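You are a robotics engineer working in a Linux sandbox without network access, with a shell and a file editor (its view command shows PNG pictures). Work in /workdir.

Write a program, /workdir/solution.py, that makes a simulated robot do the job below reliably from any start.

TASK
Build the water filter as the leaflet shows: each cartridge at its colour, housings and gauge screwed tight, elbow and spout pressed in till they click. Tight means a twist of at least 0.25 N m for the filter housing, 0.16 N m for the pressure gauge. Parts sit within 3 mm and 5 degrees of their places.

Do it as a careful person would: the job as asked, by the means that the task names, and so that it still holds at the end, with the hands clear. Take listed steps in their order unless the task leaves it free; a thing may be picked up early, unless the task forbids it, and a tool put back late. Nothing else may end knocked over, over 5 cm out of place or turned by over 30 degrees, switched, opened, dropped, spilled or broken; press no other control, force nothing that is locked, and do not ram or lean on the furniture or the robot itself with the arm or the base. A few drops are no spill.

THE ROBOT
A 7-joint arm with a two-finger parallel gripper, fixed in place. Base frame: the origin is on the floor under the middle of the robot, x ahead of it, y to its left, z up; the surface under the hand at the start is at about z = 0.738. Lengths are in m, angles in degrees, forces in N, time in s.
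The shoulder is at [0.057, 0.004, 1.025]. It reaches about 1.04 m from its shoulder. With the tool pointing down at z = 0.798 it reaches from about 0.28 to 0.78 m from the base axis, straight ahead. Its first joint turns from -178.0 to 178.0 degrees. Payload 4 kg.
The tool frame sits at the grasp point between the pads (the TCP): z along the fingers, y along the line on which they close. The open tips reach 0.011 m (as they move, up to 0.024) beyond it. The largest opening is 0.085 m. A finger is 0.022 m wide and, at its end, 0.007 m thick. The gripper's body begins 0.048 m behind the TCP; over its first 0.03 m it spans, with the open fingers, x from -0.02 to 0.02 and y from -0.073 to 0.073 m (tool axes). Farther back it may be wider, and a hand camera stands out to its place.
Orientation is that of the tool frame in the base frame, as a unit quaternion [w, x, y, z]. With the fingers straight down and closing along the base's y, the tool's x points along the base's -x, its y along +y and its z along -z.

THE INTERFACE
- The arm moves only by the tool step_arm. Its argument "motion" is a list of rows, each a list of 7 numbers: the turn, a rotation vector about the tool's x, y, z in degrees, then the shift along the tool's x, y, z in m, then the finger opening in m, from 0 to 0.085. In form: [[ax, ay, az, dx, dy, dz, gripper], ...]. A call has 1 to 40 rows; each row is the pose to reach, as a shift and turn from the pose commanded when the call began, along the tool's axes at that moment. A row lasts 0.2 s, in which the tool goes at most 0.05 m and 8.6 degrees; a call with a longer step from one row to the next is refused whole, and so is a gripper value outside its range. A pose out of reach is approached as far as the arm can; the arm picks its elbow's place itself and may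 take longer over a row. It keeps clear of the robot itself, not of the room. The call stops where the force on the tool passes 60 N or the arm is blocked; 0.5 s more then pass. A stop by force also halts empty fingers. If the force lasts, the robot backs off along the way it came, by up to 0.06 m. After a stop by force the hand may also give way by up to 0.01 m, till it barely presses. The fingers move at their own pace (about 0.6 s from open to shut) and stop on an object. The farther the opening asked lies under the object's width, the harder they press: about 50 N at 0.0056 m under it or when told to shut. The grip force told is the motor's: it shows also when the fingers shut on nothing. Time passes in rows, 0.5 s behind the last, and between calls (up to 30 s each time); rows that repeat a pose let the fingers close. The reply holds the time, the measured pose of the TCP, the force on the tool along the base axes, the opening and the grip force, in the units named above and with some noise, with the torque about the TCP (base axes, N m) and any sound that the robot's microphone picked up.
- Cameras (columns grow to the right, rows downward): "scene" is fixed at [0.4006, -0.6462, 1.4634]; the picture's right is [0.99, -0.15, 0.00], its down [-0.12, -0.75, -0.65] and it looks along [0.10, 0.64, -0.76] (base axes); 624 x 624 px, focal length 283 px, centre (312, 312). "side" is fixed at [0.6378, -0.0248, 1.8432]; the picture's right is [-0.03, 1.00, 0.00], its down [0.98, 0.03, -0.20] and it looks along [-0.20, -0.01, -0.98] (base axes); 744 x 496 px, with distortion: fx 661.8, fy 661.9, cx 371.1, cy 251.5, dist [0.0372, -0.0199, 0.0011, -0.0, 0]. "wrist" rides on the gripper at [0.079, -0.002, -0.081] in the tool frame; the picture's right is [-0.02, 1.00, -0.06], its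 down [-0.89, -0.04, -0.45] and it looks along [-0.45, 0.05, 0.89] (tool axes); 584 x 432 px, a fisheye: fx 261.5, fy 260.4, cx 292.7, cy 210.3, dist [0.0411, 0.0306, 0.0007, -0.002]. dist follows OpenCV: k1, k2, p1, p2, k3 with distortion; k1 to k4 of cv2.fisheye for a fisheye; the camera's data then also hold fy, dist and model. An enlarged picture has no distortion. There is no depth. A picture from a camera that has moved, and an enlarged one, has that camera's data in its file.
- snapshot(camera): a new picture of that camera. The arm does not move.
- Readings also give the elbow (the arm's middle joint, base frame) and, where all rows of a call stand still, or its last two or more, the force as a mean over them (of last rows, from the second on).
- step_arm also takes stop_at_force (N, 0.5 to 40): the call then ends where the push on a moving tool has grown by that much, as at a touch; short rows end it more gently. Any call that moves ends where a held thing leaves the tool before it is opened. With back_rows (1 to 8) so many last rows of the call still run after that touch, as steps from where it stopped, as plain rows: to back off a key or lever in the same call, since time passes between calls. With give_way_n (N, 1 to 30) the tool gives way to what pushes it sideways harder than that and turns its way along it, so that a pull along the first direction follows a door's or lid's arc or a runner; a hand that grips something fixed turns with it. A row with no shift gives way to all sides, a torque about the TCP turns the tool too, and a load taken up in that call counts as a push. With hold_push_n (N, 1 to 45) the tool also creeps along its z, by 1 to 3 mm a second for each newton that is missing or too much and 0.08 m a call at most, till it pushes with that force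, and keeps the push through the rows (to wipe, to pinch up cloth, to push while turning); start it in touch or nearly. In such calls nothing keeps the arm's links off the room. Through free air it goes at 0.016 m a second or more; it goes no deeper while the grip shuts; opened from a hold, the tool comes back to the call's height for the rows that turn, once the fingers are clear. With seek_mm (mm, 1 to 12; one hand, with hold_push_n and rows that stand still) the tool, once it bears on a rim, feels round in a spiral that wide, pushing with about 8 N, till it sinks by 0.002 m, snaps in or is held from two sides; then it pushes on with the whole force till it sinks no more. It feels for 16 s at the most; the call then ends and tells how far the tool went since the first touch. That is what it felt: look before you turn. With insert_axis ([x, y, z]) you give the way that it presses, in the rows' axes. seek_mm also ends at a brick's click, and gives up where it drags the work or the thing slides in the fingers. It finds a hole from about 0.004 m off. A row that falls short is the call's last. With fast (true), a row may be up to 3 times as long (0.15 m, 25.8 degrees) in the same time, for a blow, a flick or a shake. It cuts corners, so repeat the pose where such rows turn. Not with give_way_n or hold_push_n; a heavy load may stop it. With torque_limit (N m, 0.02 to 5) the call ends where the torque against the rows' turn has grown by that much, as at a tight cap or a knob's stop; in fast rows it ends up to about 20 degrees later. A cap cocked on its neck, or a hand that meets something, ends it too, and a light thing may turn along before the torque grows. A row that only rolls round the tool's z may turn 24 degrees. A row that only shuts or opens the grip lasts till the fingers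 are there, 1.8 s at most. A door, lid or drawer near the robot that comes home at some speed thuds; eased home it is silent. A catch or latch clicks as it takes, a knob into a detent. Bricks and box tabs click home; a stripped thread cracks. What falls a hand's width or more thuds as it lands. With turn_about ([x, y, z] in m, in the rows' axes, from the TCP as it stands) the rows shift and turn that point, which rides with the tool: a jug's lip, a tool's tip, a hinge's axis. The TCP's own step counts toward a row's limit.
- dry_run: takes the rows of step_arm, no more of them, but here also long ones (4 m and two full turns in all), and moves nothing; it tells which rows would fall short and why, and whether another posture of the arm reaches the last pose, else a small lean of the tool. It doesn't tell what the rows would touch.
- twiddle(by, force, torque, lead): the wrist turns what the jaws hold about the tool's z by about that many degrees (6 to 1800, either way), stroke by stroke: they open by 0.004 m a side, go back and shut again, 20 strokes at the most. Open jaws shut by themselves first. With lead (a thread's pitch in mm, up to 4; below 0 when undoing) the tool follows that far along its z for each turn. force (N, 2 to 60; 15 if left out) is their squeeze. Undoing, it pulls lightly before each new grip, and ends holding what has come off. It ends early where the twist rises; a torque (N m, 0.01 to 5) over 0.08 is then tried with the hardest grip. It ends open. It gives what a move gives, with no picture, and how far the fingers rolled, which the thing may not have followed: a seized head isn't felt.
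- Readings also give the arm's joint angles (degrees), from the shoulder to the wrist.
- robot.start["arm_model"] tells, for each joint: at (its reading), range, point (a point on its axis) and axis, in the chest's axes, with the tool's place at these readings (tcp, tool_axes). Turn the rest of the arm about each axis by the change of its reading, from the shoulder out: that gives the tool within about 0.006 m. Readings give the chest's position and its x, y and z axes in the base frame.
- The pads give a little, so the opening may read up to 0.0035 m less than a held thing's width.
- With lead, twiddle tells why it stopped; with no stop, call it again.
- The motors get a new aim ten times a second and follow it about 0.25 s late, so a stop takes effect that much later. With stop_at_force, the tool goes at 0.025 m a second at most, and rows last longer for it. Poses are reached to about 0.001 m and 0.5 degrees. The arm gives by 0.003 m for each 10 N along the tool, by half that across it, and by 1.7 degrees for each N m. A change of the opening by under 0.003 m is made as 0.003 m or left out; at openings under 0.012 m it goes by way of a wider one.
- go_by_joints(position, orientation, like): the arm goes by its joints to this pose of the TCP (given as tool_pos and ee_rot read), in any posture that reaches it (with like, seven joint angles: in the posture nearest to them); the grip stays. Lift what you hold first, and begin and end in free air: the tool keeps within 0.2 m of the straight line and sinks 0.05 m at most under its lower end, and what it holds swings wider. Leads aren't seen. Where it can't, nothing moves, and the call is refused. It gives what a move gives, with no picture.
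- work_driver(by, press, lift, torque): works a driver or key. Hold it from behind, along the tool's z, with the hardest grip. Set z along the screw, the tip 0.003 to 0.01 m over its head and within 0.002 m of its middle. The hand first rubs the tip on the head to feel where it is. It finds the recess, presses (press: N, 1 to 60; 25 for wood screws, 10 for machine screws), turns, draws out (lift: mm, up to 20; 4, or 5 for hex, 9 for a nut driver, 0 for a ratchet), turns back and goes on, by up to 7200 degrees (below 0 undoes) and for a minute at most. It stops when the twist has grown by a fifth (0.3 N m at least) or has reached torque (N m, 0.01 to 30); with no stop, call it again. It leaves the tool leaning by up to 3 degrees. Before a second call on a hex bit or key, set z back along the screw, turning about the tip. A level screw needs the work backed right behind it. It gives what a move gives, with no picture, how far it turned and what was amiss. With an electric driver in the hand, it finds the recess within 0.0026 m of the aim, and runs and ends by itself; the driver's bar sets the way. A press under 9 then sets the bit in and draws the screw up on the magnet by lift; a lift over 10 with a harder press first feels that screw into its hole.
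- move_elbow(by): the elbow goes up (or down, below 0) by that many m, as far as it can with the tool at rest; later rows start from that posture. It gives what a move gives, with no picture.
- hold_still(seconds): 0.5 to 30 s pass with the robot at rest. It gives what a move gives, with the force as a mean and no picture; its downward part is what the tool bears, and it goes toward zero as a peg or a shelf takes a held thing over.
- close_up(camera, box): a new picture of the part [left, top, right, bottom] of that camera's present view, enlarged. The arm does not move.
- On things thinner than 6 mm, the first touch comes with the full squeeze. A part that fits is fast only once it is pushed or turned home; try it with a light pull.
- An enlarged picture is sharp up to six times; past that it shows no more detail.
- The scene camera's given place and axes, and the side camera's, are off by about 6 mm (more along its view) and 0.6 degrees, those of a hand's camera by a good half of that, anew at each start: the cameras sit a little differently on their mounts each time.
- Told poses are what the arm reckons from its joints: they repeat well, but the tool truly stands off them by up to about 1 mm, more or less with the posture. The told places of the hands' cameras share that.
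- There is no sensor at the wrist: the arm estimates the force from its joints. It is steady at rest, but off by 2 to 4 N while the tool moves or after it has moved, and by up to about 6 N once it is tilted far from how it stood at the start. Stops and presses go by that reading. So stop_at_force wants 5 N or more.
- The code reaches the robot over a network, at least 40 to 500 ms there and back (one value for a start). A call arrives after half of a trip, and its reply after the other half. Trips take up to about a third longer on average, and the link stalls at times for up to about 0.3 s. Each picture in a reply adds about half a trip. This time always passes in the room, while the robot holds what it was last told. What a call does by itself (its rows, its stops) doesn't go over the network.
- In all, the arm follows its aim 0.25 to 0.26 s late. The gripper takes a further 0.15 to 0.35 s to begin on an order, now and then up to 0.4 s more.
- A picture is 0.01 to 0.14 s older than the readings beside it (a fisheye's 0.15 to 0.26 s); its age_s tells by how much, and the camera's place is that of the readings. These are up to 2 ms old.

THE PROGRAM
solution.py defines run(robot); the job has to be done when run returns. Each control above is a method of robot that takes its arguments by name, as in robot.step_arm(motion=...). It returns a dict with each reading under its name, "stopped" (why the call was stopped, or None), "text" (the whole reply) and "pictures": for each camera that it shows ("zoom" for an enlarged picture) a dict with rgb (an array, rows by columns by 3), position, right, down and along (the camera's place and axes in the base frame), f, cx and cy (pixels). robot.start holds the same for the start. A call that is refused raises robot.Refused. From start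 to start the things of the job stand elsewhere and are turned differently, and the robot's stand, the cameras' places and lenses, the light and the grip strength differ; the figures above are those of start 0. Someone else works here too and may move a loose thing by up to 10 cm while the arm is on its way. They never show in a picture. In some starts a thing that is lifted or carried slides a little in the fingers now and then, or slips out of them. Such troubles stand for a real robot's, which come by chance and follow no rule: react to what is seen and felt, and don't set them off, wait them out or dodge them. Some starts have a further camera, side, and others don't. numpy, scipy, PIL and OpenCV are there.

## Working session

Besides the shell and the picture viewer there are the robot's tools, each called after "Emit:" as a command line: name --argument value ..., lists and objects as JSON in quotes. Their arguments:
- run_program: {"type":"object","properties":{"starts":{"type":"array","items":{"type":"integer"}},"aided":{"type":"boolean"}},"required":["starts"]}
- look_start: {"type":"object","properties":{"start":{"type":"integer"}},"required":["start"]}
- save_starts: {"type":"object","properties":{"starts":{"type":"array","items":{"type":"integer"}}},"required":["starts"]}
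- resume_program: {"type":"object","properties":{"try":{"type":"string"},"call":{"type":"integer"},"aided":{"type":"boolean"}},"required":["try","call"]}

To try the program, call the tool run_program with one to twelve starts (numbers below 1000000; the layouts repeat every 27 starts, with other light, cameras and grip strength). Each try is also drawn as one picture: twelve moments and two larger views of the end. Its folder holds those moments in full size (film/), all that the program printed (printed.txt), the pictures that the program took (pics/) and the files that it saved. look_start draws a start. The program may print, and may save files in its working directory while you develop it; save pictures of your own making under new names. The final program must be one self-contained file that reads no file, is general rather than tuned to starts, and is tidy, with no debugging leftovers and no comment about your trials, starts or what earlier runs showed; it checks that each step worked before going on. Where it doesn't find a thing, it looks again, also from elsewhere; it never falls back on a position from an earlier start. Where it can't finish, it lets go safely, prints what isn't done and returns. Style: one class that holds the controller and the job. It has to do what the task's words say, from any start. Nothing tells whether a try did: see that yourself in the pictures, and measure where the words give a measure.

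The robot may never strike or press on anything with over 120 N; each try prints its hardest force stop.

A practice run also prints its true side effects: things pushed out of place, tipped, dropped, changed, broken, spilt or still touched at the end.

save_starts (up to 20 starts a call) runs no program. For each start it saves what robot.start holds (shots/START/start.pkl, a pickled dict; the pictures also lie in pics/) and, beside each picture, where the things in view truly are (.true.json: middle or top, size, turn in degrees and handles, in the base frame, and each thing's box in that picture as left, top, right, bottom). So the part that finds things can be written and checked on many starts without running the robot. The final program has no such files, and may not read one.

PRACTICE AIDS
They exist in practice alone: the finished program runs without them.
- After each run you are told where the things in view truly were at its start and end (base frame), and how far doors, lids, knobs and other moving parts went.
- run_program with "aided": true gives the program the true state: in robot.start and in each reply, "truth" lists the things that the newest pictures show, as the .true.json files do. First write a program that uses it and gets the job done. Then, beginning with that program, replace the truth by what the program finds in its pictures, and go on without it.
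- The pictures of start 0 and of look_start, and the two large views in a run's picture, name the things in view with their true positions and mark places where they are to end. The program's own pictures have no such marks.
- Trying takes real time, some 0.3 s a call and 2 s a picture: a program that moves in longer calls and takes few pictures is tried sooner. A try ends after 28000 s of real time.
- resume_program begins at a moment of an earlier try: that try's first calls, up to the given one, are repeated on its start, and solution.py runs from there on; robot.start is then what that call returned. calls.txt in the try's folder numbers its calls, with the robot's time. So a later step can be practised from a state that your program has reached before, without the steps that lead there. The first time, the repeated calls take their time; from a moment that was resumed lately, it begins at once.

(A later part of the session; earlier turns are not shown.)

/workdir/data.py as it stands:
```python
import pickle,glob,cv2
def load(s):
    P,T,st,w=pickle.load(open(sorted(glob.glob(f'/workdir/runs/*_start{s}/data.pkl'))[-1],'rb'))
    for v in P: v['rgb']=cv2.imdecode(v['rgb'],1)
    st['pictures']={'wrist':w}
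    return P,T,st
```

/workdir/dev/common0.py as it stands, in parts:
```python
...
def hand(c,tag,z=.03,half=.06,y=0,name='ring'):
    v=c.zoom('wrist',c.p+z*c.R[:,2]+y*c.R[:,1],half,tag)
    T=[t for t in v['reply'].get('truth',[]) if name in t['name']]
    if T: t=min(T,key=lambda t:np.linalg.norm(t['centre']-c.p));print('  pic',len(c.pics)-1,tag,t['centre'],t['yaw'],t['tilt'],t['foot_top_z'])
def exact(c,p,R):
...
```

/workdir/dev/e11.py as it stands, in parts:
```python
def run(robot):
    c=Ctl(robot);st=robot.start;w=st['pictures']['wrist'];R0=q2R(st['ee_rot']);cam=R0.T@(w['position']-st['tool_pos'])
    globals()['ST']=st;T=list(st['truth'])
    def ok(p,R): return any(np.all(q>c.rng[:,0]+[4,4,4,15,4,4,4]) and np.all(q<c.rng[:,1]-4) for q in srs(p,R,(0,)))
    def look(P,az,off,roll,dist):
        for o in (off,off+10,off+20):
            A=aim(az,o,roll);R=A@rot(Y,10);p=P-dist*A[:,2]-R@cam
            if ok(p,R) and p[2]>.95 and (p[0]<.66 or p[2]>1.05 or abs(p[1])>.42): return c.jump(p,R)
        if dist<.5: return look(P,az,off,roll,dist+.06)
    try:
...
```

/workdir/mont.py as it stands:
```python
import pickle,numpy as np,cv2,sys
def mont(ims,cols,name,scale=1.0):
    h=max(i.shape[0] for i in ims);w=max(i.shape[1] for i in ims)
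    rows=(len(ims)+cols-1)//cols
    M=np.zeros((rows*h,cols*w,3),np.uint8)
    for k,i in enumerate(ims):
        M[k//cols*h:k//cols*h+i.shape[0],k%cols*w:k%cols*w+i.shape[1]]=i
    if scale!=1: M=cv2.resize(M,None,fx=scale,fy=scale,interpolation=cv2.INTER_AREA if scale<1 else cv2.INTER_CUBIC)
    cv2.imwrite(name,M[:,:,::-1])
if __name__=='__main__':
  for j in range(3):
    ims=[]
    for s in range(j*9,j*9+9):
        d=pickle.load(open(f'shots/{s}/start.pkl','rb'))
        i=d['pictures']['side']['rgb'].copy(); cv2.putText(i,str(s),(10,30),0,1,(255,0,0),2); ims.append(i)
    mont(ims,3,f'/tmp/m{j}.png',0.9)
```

View /tmp/a.png

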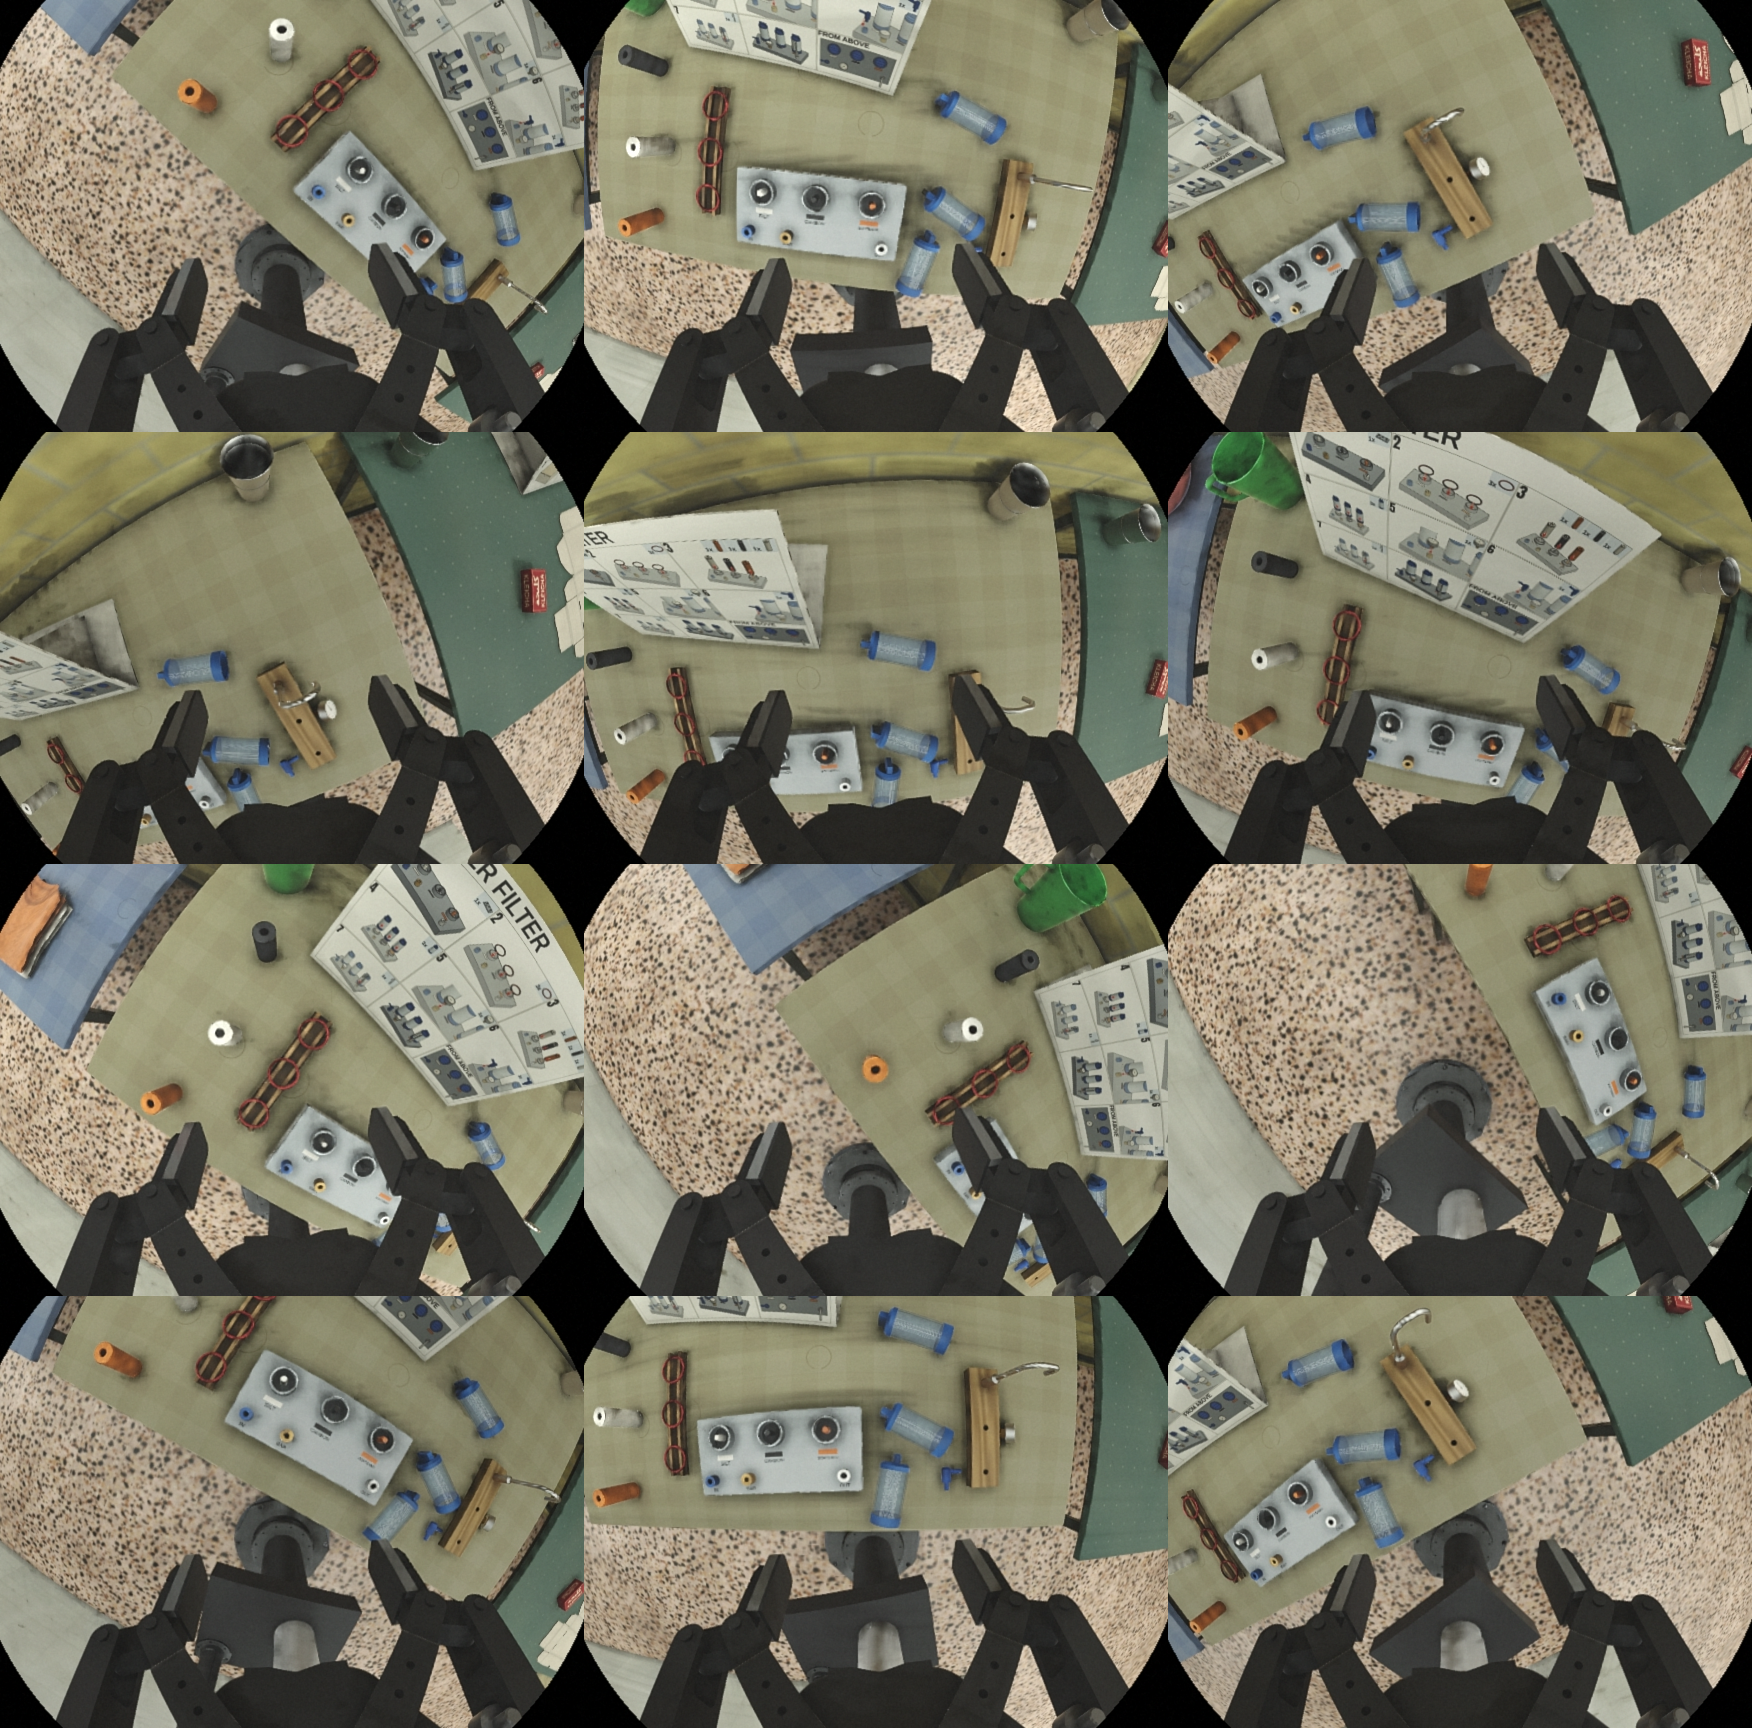

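View /tmp/b.png

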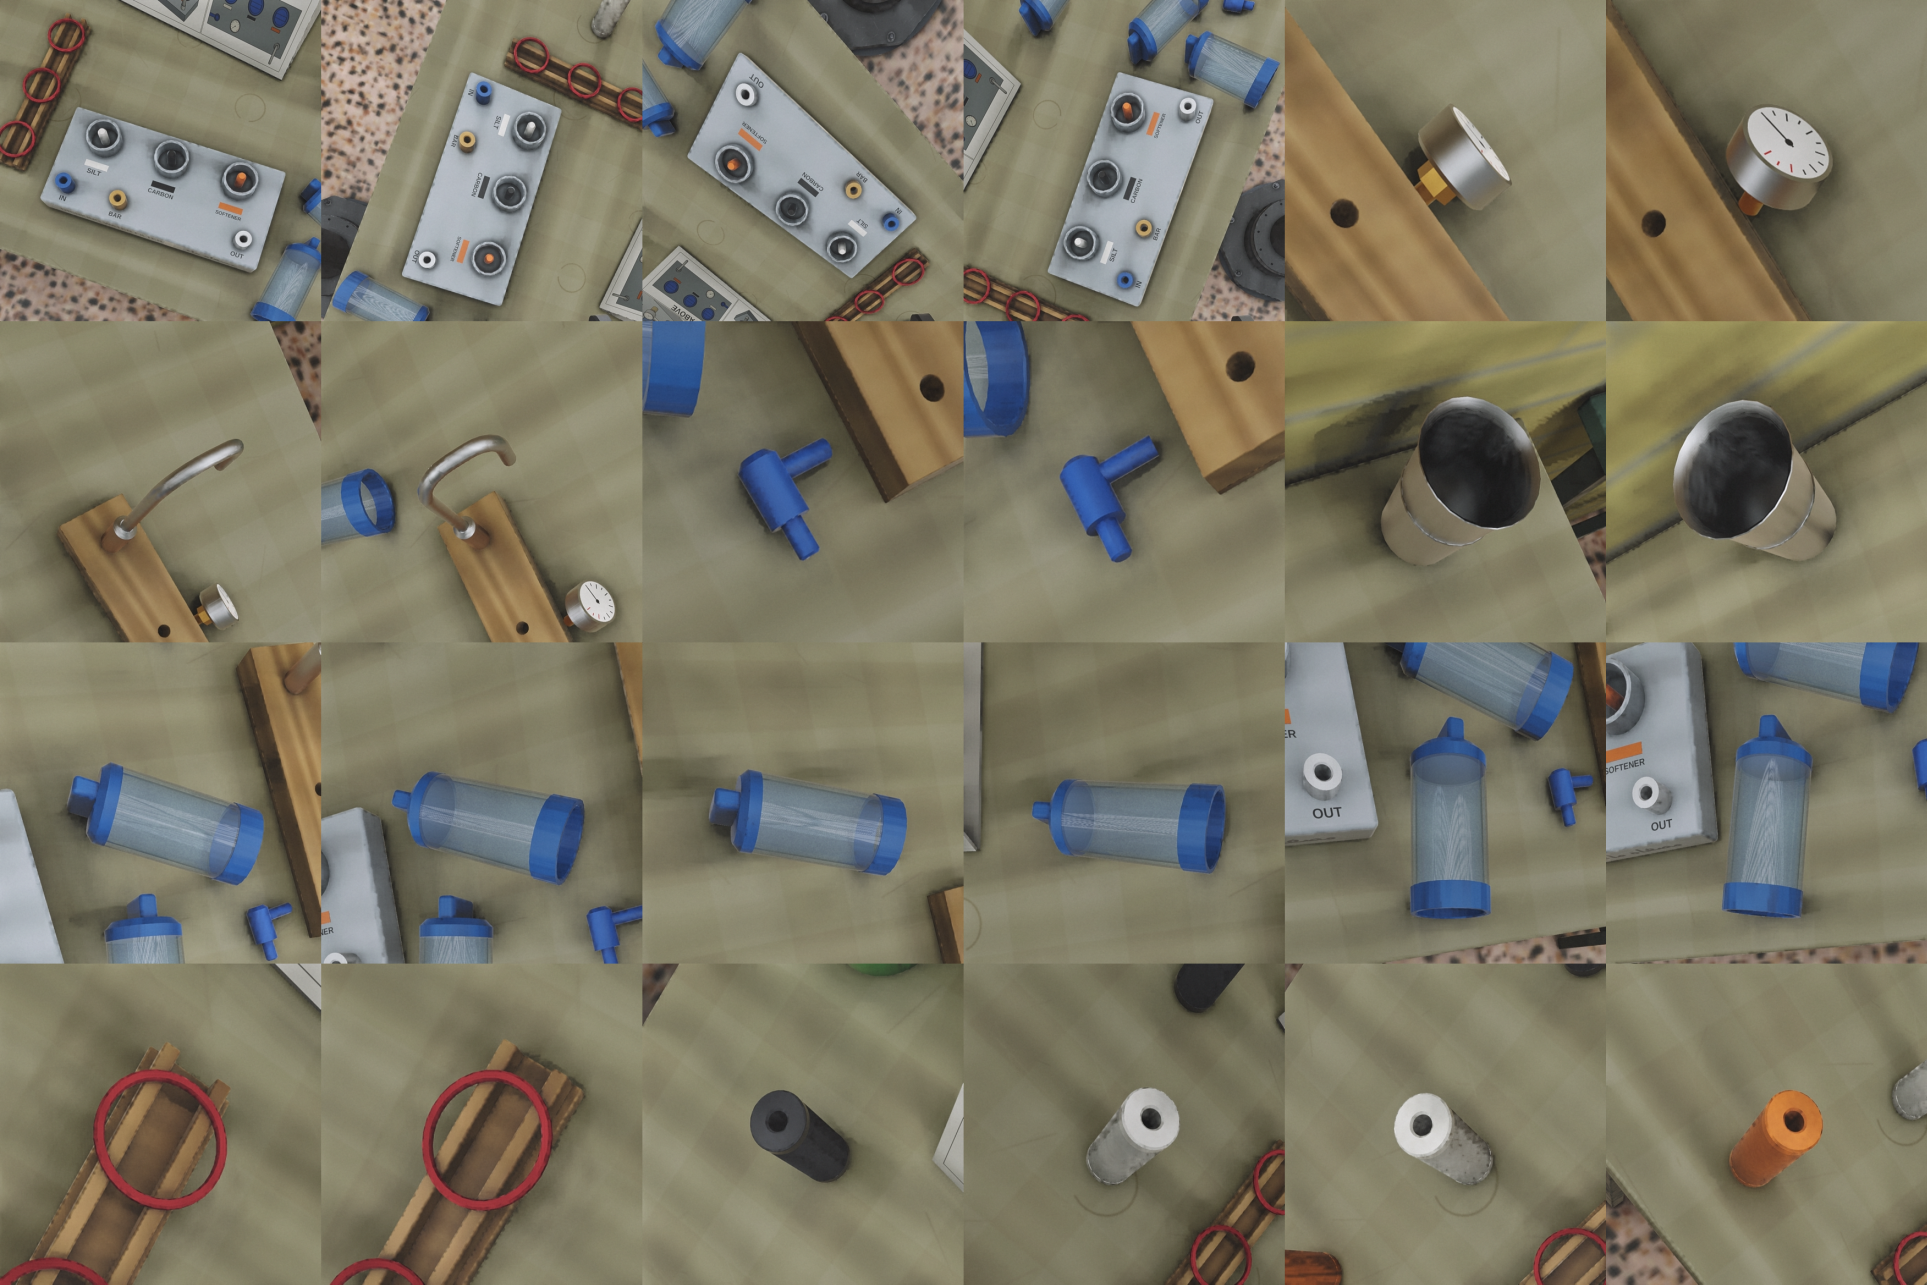

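```bash
mkdir -p /workdir/src && cd /workdir && cat > src/a_shapes.py <<'E'
"""Assembles the three-stage water filter.

Every thing is modelled as a few convex solids. The same solids serve as outlines to find it in the
pictures of the wrist camera and as obstacles when grips and paths are chosen.
"""
from functools import lru_cache
from itertools import product
from types import SimpleNamespace as Record

import cv2
import numpy as np
from scipy.spatial.transform import Rotation

MM = 0.001
X, Y, Z = np.eye(3)


# ---------------------------------------------------------------------------------------------- poses

def turn(axis, degrees):
    """The 4 x 4 pose that turns about an axis through the origin."""
    pose = np.eye(4)
    pose[:3, :3] = cv2.Rodrigues(np.asarray(axis, float) * np.radians(degrees))[0]
    return pose


def shift(vector):
    pose = np.eye(4)
    pose[:3, 3] = vector
    return pose


def inverse(pose):
    return np.linalg.inv(pose)


def apply(pose, points):
    return np.asarray(points) @ pose[:3, :3].T + pose[:3, 3]


def norm(vectors):
    return np.linalg.norm(vectors, axis=-1)


def unit(vectors):
    return vectors / (norm(vectors)[..., None] + 1e-12)


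def angle(a, b):
    return np.degrees(np.arccos(np.clip(unit(a) @ unit(b), -1, 1)))


def heading(vector):
    return np.degrees(np.arctan2(vector[1], vector[0]))


def wrap(degrees):
    return (degrees + 180) % 360 - 180


def rotation_vector(pose):
    return Rotation.from_matrix(pose[:3, :3]).as_rotvec(degrees=True)


def changed(record, **fields):
    return Record(**{**vars(record), **fields})


# ---------------------------------------------------------------------------------------------- shapes

# Every solid is bounded by planes with these normals.
FACES = np.array([Z, -Z] + [(turn(Z, a) @ turn(Y, e))[:3, 0] for a in range(0, 360, 15) for e in (-45, 0, 45)])
CIRCLE = np.array([turn(Z, a)[:3, 0] for a in np.arange(0, 360, 7.5)])


def lathe(*profile, at=(0, 0)):
    """Corner points of a round solid from its (radius, height) pairs."""
    return np.vstack([radius * CIRCLE + (*at, height) for radius, height in profile])


def box(xs, ys, zs):
    return np.array(list(product(xs, ys, zs)), float)


def rod(start, end, radius, across):
    """Corner points of a cylinder; `across` is any direction square to it."""
    side = np.cross(unit(np.subtract(end, start)), across)
    rim = radius * (CIRCLE[::3, :1] * across + CIRCLE[::3, 1:2] * side)
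    return np.vstack([rim + start, rim + end])


# Nominal sizes in mm. The whole kit is larger or smaller by one factor, which is measured on the base.
BOSSES = [(-100, 35), (0, 35), (100, 35)]
LABELS = [(x, -3, 34.4) for x, _ in BOSSES]
PORTS = {"elbow": (-128, -45.2), "gauge": (-50, -45.2), "spout": (128, -45.2)}
PLATE_TOP, PORT_TOP, BLOCK_TOP, REST_TOP = 34, 52, 26, 17
BLOCK_HOLES = [(0, -85), (0, 0), (0, 85)]
NECK = [(0, 0, 57), (0, 0, 128), (0, -4, 142), (0, -15, 151), (0, -28, 153), (0, -41, 151), (0, -52, 142),
        (0, -56, 128), (0, -56, 115)]

# Each solid has a material; a solid without one is an obstacle whose outline isn't looked for.
SHAPES = {
    "base": [("plate", box((-160, 160), (-75, 75), (0, PLATE_TOP)))]
    + [(None, lathe((24.1, PLATE_TOP), (24.1, 50), (22.4, PORT_TOP), at=at)) for at in BOSSES]
    + [(None, lathe((5.5, PORT_TOP), (4.3, 59.5), at=at)) for at in BOSSES]
    + [("hole", lathe((20.2, PORT_TOP), at=at)) for at in BOSSES]
    + [("label", box((x - 17, x + 17), (y - 4.5, y + 4.5), (z,))) for x, y, z in LABELS]
    + [(material, lathe((11.05, PLATE_TOP), (11.05, PORT_TOP), at=at))
       for material, at in zip(("blue", "brass", None), PORTS.values())]
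    + [("hole", lathe((radius, PORT_TOP), at=at)) for radius, at in zip((5.7, 5.1, 4.9), PORTS.values())],
    "ring": [("red", lathe((26.8, 0), (28.3, .6), (29, 2), (28.3, 3.4), (26.8, 4))), ("not red", lathe((24.5, 2)))],
    "cartridge": [("core", lathe((18.5, 0), (18.5, 100))), ("hole", lathe((6.5, 100))), ("hole", lathe((6.5, 0)))],
    "housing": [("blue", lathe((28.5, 0), (28.5, 18))), (None, lathe((27, 18), (27, 103))),
                ("blue", lathe((28.5, 103), (28.5, 111), (24, 115))), ("blue", box((-21, 21), (-6, 6), (115, 131)))],
    "gauge": [("steel", lathe((18, 23), (20, 25), (20, 39))), ("dial", lathe((18, 39))),
              ("brass", lathe((4.5, 0), (4.5, 14))), ("brass", lathe((8.5, 14), (8.5, 23)))],
    "elbow": [("blue", lathe((8.9, 15.7), (8.9, 41.8), (6, 44.6))), ("blue", lathe((4.55, 0), (4.55, 15.7))),
              ("blue", rod((-6, 0, 34.5), (-32, 0, 34.5), 4.3, Y))],
    "spout": [("steel", lathe((9, 18), (9, 54), (5, 57.5))), ("steel", lathe((4.4, 0), (4.4, 18)))]
    + [("steel", rod(a, b, 4.45, X)) for a, b in zip(NECK, NECK[1:])],
    "block": [("wood", box((-30, 30), (-115, 115), (0, BLOCK_TOP)))]
    + [("hole", lathe((5.7, BLOCK_TOP), at=at)) for at in BLOCK_HOLES],
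    "rest": [(None, box((-135, 135), (-21, 21), (0, REST_TOP)))],
    "leaflet": [("paper", np.array([(x, y, z) for x in (-210, 210) for y, z in ((-96, 0), (45, 265))], float)),
                (None, np.array([(x, y, z) for x in (-210, 210) for y, z in ((-96, 0), (45, 265), (96, 0))], float))],
}

# How a material's edge shows: the picture's channel and the sign of the step inward (0 for either).
EDGES = {"blue": ("blue", 1), "brass": ("blue", -1), "red": ("red", 1), "not red": ("red", -1),
         "hole": ("light", -1), "dial": ("light", 1)}
ANY_EDGE = ("rgb", 0)


def make_shape(solids, scale):
    corners = [points * MM * scale for _, points in solids]
    cloud = np.vstack(corners)
    middle = (cloud.min(0) + cloud.max(0)) / 2
    return Record(materials=[material for material, _ in solids], corners=corners, cloud=cloud, middle=middle,
                  planes=np.array([(points @ FACES.T).max(0) for points in corners]),
                  radius=norm(cloud - middle).max())


@lru_cache(maxsize=None)
def shape_of(kind, scale):
    return make_shape(SHAPES[kind], scale)


def make_thing(kind, pose, scale):
    scale = 1.0 if kind == "leaflet" else scale
    return Record(kind=kind, pose=pose, scale=scale, shape=shape_of(kind, scale), score=0.0)


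def middle_of(thing):
    return apply(thing.pose, thing.shape.middle)


def distance_to(thing, points):
    """How far each point lies outside the thing; below zero inside it."""
    heights = apply(inverse(thing.pose), points) @ FACES.T
    return np.min([(heights - planes).max(-1) for planes in thing.shape.planes], axis=0)


def pierce(shape, points, eye, margin):
    """For the lines from points to an eye, how far along each one leaves each solid; -inf where it misses."""
    slope = (unit(eye - points) @ FACES.T + 1e-9).astype(np.float32)[:, None]
    reach = (shape.planes + margin - (points @ FACES.T)[:, None]).astype(np.float32) / slope
    enters = np.where(slope < 0, reach, -np.inf).max(-1)
    leaves = np.where(slope > 0, reach, np.inf).min(-1)
    return np.where(enters < leaves, leaves, -np.inf)


def tip_reach(gap):
    """How far the finger tips stand beyond the TCP at an opening."""
    return np.sqrt(0.05715 ** 2 - (gap / 2 - 0.00585) ** 2) - 0.0335


def finger_solids(gap):
    """Corner points, in the tool frame, of the parts of the gripper that the wrist camera sees."""
    half, tip = gap / 2 / MM, tip_reach(gap) / MM
    joint = box((-13.5, 13.5), (half + 1, half + 31), (tip - 57, tip - 38))
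    finger = [box((-11, 11), (half, half + 7.5), (tip - 38, tip)),
              np.vstack([box((-8, 8), (half + 7, half + 13), (tip - 38, tip - 22)), joint]),
              np.vstack([joint, box((-19.5, 19.5), (5, 72), (-95, -72))])]
    palm = box((-38, 38), (-42, 42), (-110, -70))
    return [points * (1, side, 1) * MM for points in finger for side in (1, -1)] + [palm * MM]
E
cat > src/b_vision.py <<'E'


# ---------------------------------------------------------------------------------------------- seeing

def project(view, points):
    local = (np.asarray(points) - view.pose[:3, 3]) @ view.pose[:3, :3]
    if view.fisheye is None:
        plane = local[..., :2] / np.maximum(local[..., 2:], 0.005)
    else:
        off_axis = np.arctan2(norm(local[..., :2]), local[..., 2]).clip(0, 1.6)[..., None]
        plane = unit(local[..., :2]) * off_axis * np.polyval([*view.fisheye[::-1], 1], off_axis ** 2)
    return plane * view.focal + view.centre


def make_view(picture, tool, gap, mount):
    """A picture of the wrist camera with its corrected pose and a mask of what the gripper leaves free."""
    told = shift(picture["position"])
    told[:3, :3] = np.transpose([picture["right"], picture["down"], picture["along"]])
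    rgb = cv2.GaussianBlur(picture["rgb"].astype(np.float32) / 255, (0, 0), 0.8)
    total = rgb.sum(2) + 0.12
    view = Record(pose=told @ mount, focal=np.array([picture["f"], picture.get("fy", picture["f"])]),
                  centre=np.array([picture["cx"], picture["cy"]]) - 0.5,
                  fisheye=picture["dist"] if picture.get("model") == "fisheye" else None,
                  channels={"rgb": rgb, "light": rgb.mean(2), "blue": 2 * (rgb[..., 2] - rgb[..., 0]) / total,
                            "red": 2 * (rgb[..., 0] + rgb[..., 2] - 2 * rgb[..., 1]) / total})
    rows, columns = np.indices(total.shape)
    free = np.ones(total.shape, np.float32)
    if view.fisheye is not None:
        free[np.hypot(columns - view.centre[0], rows - view.centre[1]) > 1.15 * view.focal[0]] = 0
    for corners in finger_solids(gap):
        cv2.fillConvexPoly(free, cv2.convexHull(project(view, apply(tool, corners)).astype(np.int32)), 0)
    view.free = cv2.erode(free, np.ones((9, 9)), borderValue=0)
    return view


def sample(image, pixels, method=cv2.INTER_LINEAR):
    """The image's values at an array of pixel positions."""
    grid = pixels.astype(np.float32)
    return cv2.remap(image, grid, None, method) if grid.ndim == 3 else cv2.remap(image, grid[None], None, method)[0]


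def pixel_size(view, point):
    return norm(point - view.pose[:3, 3]) / view.focal[0]


def walk_outline(corners, flat, spacing):
    """Evenly spaced points on a solid's outline in a projection `flat`, and the outward normals there."""
    first = cv2.convexHull(flat.astype(np.float32), returnPoints=False)[:, 0]
    second = np.roll(first, -1)
    sides = flat[second] - flat[first]
    marks = np.r_[0, np.cumsum(norm(sides) + 1e-9)]
    count = int(np.clip(marks[-1] / spacing, 6, 200))
    steps = (np.arange(count) + 0.5) * marks[-1] / count
    side = np.searchsorted(marks, steps) - 1
    share = ((steps - marks[side]) / np.diff(marks)[side])[:, None]
    return corners[first[side]] * (1 - share) + corners[second[side]] * share, unit(sides[side, ::-1] * (1, -1))


def outline(thing, flatten, eye, spacing):
    """Points of the thing (own frame) where its outline shows from an eye, their normals and materials."""
    shape = thing.shape
    pieces = [(*walk_outline(corners, flatten(apply(thing.pose, corners)), spacing), index)
              for index, corners in enumerate(shape.corners) if shape.materials[index]]
    points, normals = (np.vstack([piece[k] for piece in pieces]) for k in (0, 1))
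    owner = np.concatenate([np.full(len(piece[0]), piece[2]) for piece in pieces])
    materials = np.array(shape.materials, str)
    shown = np.ones(len(points), bool)
    if thing.kind != "ring":
        eye = apply(inverse(thing.pose), eye)
        covered = pierce(shape, points, eye, -0.3 * MM) > MM
        merged = np.isfinite(pierce(shape, points, eye, 0.5 * MM)) & (materials[owner, None] == materials)
        shown = ~((covered | merged) & (owner[:, None] != np.arange(len(materials)))).any(1)
    return points[shown], normals[shown], materials[owner[shown]]


def match_edges(view, thing, reach, others):
    """Looks for the picture's edges within `reach` (m) of the thing's outline."""
    eye, size = view.pose[:3, 3], pixel_size(view, middle_of(thing))
    points, normals, materials = outline(thing, lambda world: project(view, world), eye, max(3, 1.5 * MM / size))
    world = apply(thing.pose, points)
    pixels = project(view, world)
    shown = sample(view.free, pixels) > 0.99
    for other in others:
        if (norm(np.cross(middle_of(other) - world, unit(eye - world))) < other.shape.radius).any():
            back = inverse(other.pose)
            shown &= (pierce(other.shape, apply(back, world), apply(back, eye), MM) < 3 * MM).all(1)
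    if shown.sum() < 6:
        return None
    points, normals, materials, pixels = points[shown], normals[shown], materials[shown], pixels[shown]
    span = min(max(reach / size, 2), 60)
    offsets = np.arange(-np.ceil(span) - 1, np.ceil(span) + 1.1, 0.5)
    steps = np.zeros((len(points), len(offsets) - 2))
    for material in set(materials):
        channel, sign = EDGES.get(material, ANY_EDGE)
        mine = materials == material
        lines = pixels[mine, None] + offsets[:, None] * normals[mine, None]
        profile = sample(view.channels[channel], lines, cv2.INTER_CUBIC)
        fall = profile[:, :-2] - profile[:, 2:]
        steps[mine] = (sign * fall if sign else norm(fall)) * sample(view.free, lines)[:, 1:-1]
    before, here, after, offsets = steps[:, :-2], steps[:, 1:-1], steps[:, 2:], offsets[2:-2]
    peaks = np.where((here >= before) & (here >= after), here, 0).clip(0)
    best = (np.arange(len(points)), np.argmax(np.sqrt(peaks) * np.exp(-0.5 * (offsets / span) ** 2), 1))
    bend = np.minimum(before[best] - 2 * here[best] + after[best], -1e-6)
    found = offsets[best[1]] + 0.25 * np.clip((before[best] - after[best]) / bend, -2, 2)
    return Record(view=view, points=points, normals=normals, materials=materials, size=size, span=span, offset=found,
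                  target=(pixels * normals).sum(1) + found, strength=peaks[best] ** 2 / (peaks[best] ** 2 + 0.015 ** 2))


def agreement(view_matches):
    """From 0 to 1: how much of the outline lies on clear edges, with every material given its say."""
    if not view_matches:
        return 0.0
    hits = np.concatenate([m.strength * np.exp(-0.5 * (m.offset / max(0.6, 0.5 * MM / m.size)) ** 2)
                           for m in view_matches])
    materials = np.concatenate([m.materials for m in view_matches])
    groups = [hits[materials == material] for material in set(materials)]
    weights = [np.sqrt(len(group)) for group in groups]
    return float(np.average([group.mean() for group in groups], weights=weights) * len(hits) / (len(hits) + 5))


def fit(views, thing, slack=(10, 10, 3, 10, 10, 20), reaches=(8, 5, 3, 1.5), others=(), axes=np.eye(4),
        scale_slack=0.0, mount_slack=(0, 0)):
    """Moves the thing until its outline lies on the edges in all views.

    `slack` is how far it may be off along and about `axes` (mm, degrees), `reaches` how far edges are looked for
    in each round (mm). Its scale and the camera's mount are fitted too where they are given slack.
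    """
    sigma = np.r_[np.multiply(slack[:3], MM), slack[3:], scale_slack, [mount_slack[0] * MM] * 3, [mount_slack[1]] * 3]
    basis = np.diag(sigma)[sigma > 0]
    pivot = axes.copy()
    pivot[:3, 3] = middle_of(thing)
    in_pivot = inverse(pivot) @ thing.pose

    def unpack(state):
        values = state @ basis
        return (pivot @ shift(values[:3]) @ turn(values[3:6], 1) @ in_pivot, thing.scale * (1 + values[6]),
                shift(values[7:10]) @ turn(values[10:], 1))

    def match(state, reach):
        pose, scale, mount = unpack(state)
        moved = make_thing(thing.kind, pose, scale)
        pairs = [(view, match_edges(changed(view, pose=view.pose @ mount), moved, reach * MM, others)) for view in views]
        return changed(moved, mount=mount), [changed(m, view=view, points=m.points / scale) for view, m in pairs if m]

    def misfit(state, matches):
        pose, scale, mount = unpack(state)
        return np.concatenate([(project(changed(m.view, pose=m.view.pose @ mount), apply(pose, m.points * scale))
                                * m.normals).sum(1) - m.target for m in matches])

    state, eye = np.zeros(len(basis)), np.eye(len(basis))
    for reach in reaches:
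        matches = match(state, reach)[1]
        if not matches:
            break
        trust = np.concatenate([m.strength / max(1.0, 0.6 * MM / m.size) ** 2 for m in matches])
        spans = np.concatenate([np.full(len(m.points), m.span) for m in matches])
        errors = misfit(state, matches)
        slopes = np.array([misfit(state + 0.001 * step, matches) - errors for step in eye]).T / 0.001
        change = np.zeros(len(basis))
        for width in (1, 1, 0.6, 0.6, 0.4, 0.4, 0.4, 0.4):
            weights = trust / (1 + ((errors + slopes @ change) / (width * spans)) ** 2) ** 2
            change = -np.linalg.solve(slopes.T @ (slopes * weights[:, None]) + eye, slopes.T @ (weights * errors) + state)
        state = state + change
    fitted, matches = match(state, 1.5)
    return changed(fitted, score=agreement(matches), matches=matches)


def make_map(views, low, high, cell):
    """A piece of the table, seen from above; its layers of edges are made when they are asked for."""
    return Record(views=views, low=np.array(low[:2]), cell=cell, layers={},
                  size=(np.ceil(np.subtract(high, low)[:2] / cell / 4) * 4).astype(int))


def edge_layer(chart, height, channel):
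    """The edges on which the views agree at one height, as complex numbers that hold their directions."""
    if (height, channel) not in chart.layers:
        xs, ys = np.meshgrid(*[low + (np.arange(0, size, 4) + 1.5) * chart.cell for low, size in zip(chart.low, chart.size)])
        points = np.dstack([xs, ys, np.full_like(xs, height)])
        edges, weights = 0, 0.02
        for view in chart.views:
            pixels = cv2.resize(project(view, points).astype(np.float32), None, fx=4, fy=4)
            steep = cv2.resize(unit(view.pose[:3, 3] - points)[..., 2].astype(np.float32), None, fx=4, fy=4)
            weight = cv2.erode(sample(view.free, pixels), np.ones((3, 3))) * steep ** 6
            blur = 0.35 * chart.cell / pixel_size(view, points.mean((0, 1)))
            flat = sample(cv2.GaussianBlur(view.channels[channel], (0, 0), blur), pixels)
            slope = (cv2.Sobel(flat, -1, 1, 0) + 1j * cv2.Sobel(flat, -1, 0, 1)) / 8
            if channel == "rgb":
                slope = (slope ** 2).sum(2)
                edges = edges + weight * slope / (abs(slope) + 0.04 ** 2)
            else:
                edges = edges - weight * slope / np.hypot(abs(slope), 0.05)
            weights = weights + weight
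        chart.layers[height, channel] = (edges / weights).astype(np.complex64)
    return chart.layers[height, channel]


def propose(chart, thing, count, round_=False):
    """Slides and turns the thing's outline from above over the map; gives it at the places that match best."""
    middle = middle_of(thing) * (1, 1, 0)
    thing = changed(thing, pose=shift(-middle) @ thing.pose)
    spacing = max(2, thing.shape.radius / chart.cell / 10)
    points, normals, materials = outline(thing, lambda world: world[:, :2] / (50 - world[:, 2:]) * 50 / chart.cell,
                                         50 * Z, spacing)
    points = apply(thing.pose, points)
    spots, normals = points[:, :2] @ (1, 1j) / chart.cell, normals @ (1, 1j)
    border = int(abs(spots).max()) + 2
    keys = [(round(z / chart.cell / 2) * chart.cell * 2, EDGES.get(material, ANY_EDGE)[0])
            for z, material in zip(points[:, 2], materials)]
    layers = {key: np.pad(edge_layer(chart, *key), border) for key in set(keys)}
    layers = {key: (layer.real.copy(), layer.imag.copy()) for key, layer in layers.items()}
    signs = np.array([EDGES.get(material, ANY_EDGE)[1] for material in materials])
    shares = np.array([np.sum(materials == material) ** -0.5 for material in materials])
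    width, height = chart.size
    best, best_yaw = np.zeros((2, height, width), np.float32)
    for yaw in np.linspace(0, 360, 1 if round_ else int(2.5 * border), endpoint=False):
        spin = np.exp(1j * np.radians(yaw))
        wanted = np.where(signs, signs * normals * spin, (normals * spin) ** 2) * shares / shares.sum()
        total = np.zeros((height, width), np.float32)
        for key, spot, direction in zip(keys, np.round(spots * spin) + border * (1 + 1j), wanted):
            window = np.s_[int(spot.imag):int(spot.imag) + height, int(spot.real):int(spot.real) + width]
            cv2.scaleAdd(layers[key][0][window], direction.real, total, total)
            cv2.scaleAdd(layers[key][1][window], direction.imag, total, total)
        best_yaw[total > best] = yaw
        best = np.maximum(best, total)
    rows, columns = np.nonzero((best == cv2.dilate(best, np.ones((5, 5)))) & (best > 0.1))
    peaks = sorted(zip(best[rows, columns], rows, columns), reverse=True)[:count]
    return [changed(thing, score=float(score), pose=shift([*(chart.low + chart.cell * np.array([column, row])), 0])
                    @ turn(Z, best_yaw[row, column]) @ thing.pose) for score, row, column in peaks]


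def best_views(views, thing, count=4):
    """The views that show the thing most fully and from nearest above."""
    def merit(view):
        free = sample(view.free, project(view, apply(thing.pose, thing.shape.cloud[::5]))).mean()
        return free ** 2 / pixel_size(view, middle_of(thing))
    return sorted(views, key=merit, reverse=True)[:count]


def resting(kind, attitude, floor, scale):
    """The thing as it lies in an attitude on a level surface."""
    lowest = apply(attitude, make_thing(kind, attitude, scale).shape.cloud)[:, 2].min()
    return make_thing(kind, shift((floor - lowest) * Z) @ attitude, scale)
E
cat > dv.py <<'E'
# offline helpers
import sys,time,pickle,glob;sys.path.insert(0,'/workdir')
for f in sorted(glob.glob('/workdir/src/[abc]_*.py')): exec(compile(open(f).read(),f,'exec'))
from data import load
from mont import mont
np.set_printoptions(precision=4,suppress=True,linewidth=170)
cv2.setNumThreads(1)
NEW=[4,5,7,9,10,15,16,18,20,22,23,24];OLD=[1,2,3,8,13,17]
def V(v,mount=np.eye(4)):
    T=shift(v['p']);T[:3,:3]=v['R'];w=make_view(v,T,v['gap'],mount);w.raw=v;w.tool=T;return w
def draw(view,things,k=1,crop=None,mask=False,others=()):
    im=view.raw['rgb'].copy()
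    if mask: im[view.free<.5]=im[view.free<.5]//2+np.uint8([60,0,0])
    o=np.zeros(2)
    if crop is not None:
        c=project(view,middle_of(things[0]));h=1.25*things[0].shape.radius/pixel_size(view,middle_of(things[0]));o=c-h;k=crop/(2*h)
        im=cv2.warpAffine(im,np.array([[k,0,-o[0]*k],[0,k,-o[1]*k]]),(crop,crop),flags=cv2.INTER_CUBIC)
    elif k!=1: im=cv2.warpAffine(im,np.array([[k,0,0],[0,k,0.]]),(int(im.shape[1]*k),int(im.shape[0]*k)),flags=cv2.INTER_CUBIC)
    for t in things:
        m=match_edges(view,t,.0015,others)
        if m is None: continue
        for p,off,s in zip(project(view,apply(t.pose,m.points)),m.offset,m.strength):
            good=s*np.exp(-.5*(off/max(.6,.0005/m.size))**2)>.4
            cv2.circle(im,tuple(((p-o)*k*8).astype(int).tolist()),8,(0,255,0) if good else (255,0,255),-1,cv2.LINE_AA,3)
    return im
def label(im,s): cv2.putText(im,str(s),(4,16),0,.5,(0,0,0),3);cv2.putText(im,str(s),(4,16),0,.5,(255,255,0),1);return im
def pmap(f,xs):
    import multiprocessing as mp
    with mp.Pool(2) as p: return p.map(f,xs,1)
E
cat > /tmp/t1.py <<'E'
from dv import *
def go(s):
    P,T,st=load(s);tb=[t for t in T if 'base' in t['name']][0]
    sv=[V(v) for v in P if v['tag']=='survey'];t0=time.time()
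    if s in NEW: sv=sv[:3]
    ch=make_map(sv,(.15,-.5),(.95,.75),.006)
    c=[p for sc in (.94,.98,1.02,1.06) for p in propose(ch,resting('base',np.eye(4),.74,sc),2)]
    t1=time.time()
    F=sorted([changed(fit(best_views(sv,p,3),p,(10,10,8,.5,.5,5),(10,7,5,3,2),scale_slack=.03,mount_slack=(2,.3)),ps=p.score) for p in c],key=lambda t:-t.score)
    b=F[0];t2=time.time()
    bv=[V(v) for v in P if v['tag']=='base']
    b2=fit(bv,b,(10,10,10,.3,.3,3),(10,6,4,2,1.5,1),scale_slack=.03,mount_slack=(4,.5))
    print(s,[(round(f.ps,2),round(f.score,2)) for f in F],'err',((b2.pose[:3,3]-[*tb['centre'][:2],tb['foot_top_z'][0]])*1e3).round(1),round(wrap(heading(b2.pose[:,0])-tb['yaw']),1),'s',round(b.scale,3),round(b2.scale,4),round(tb['size'][0]/.32,3),round(b2.score,2),(b2.mount[:3,3]*1e3).round(1),rotation_vector(b2.mount).round(2),'t %.1f %.1f %.1f'%(t1-t0,t2-t1,time.time()-t2),flush=True)
    pickle.dump((b2.pose,b2.scale,b2.mount),open(f'/workdir/dev/cal{s}.pkl','wb'))
    return [draw(V(P[1],b2.mount),[b2],mask=True),draw(V([v for v in P if v['tag']=='base'][1],b2.mount),[b2])]
R=pmap(go,NEW+OLD)
mont([r[0] for r in R[:3]]+[r[1] for r in R[:3]],3,'/tmp/a.png')
E
PYTHONPATH=/workdir OMP_NUM_THREADS=1 python /tmp/t1.py
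```

```text
Traceback (most recent call last):
  File "/tmp/t1.py", line 1, in <module>
    from dv import *
  File "/workdir/dv.py", line 3, in <module>
    for f in sorted(glob.glob('/workdir/src/[abc]_*.py')): exec(compile(open(f).read(),f,'exec'))
                                                           ~~~~^^^^^^^^^^^^^^^^^^^^^^^^^^^^^^^^^^
  File "/workdir/src/a_shapes.py", line 10, in <module>
    import cv2
ModuleNotFoundError: No module named 'cv2'
```

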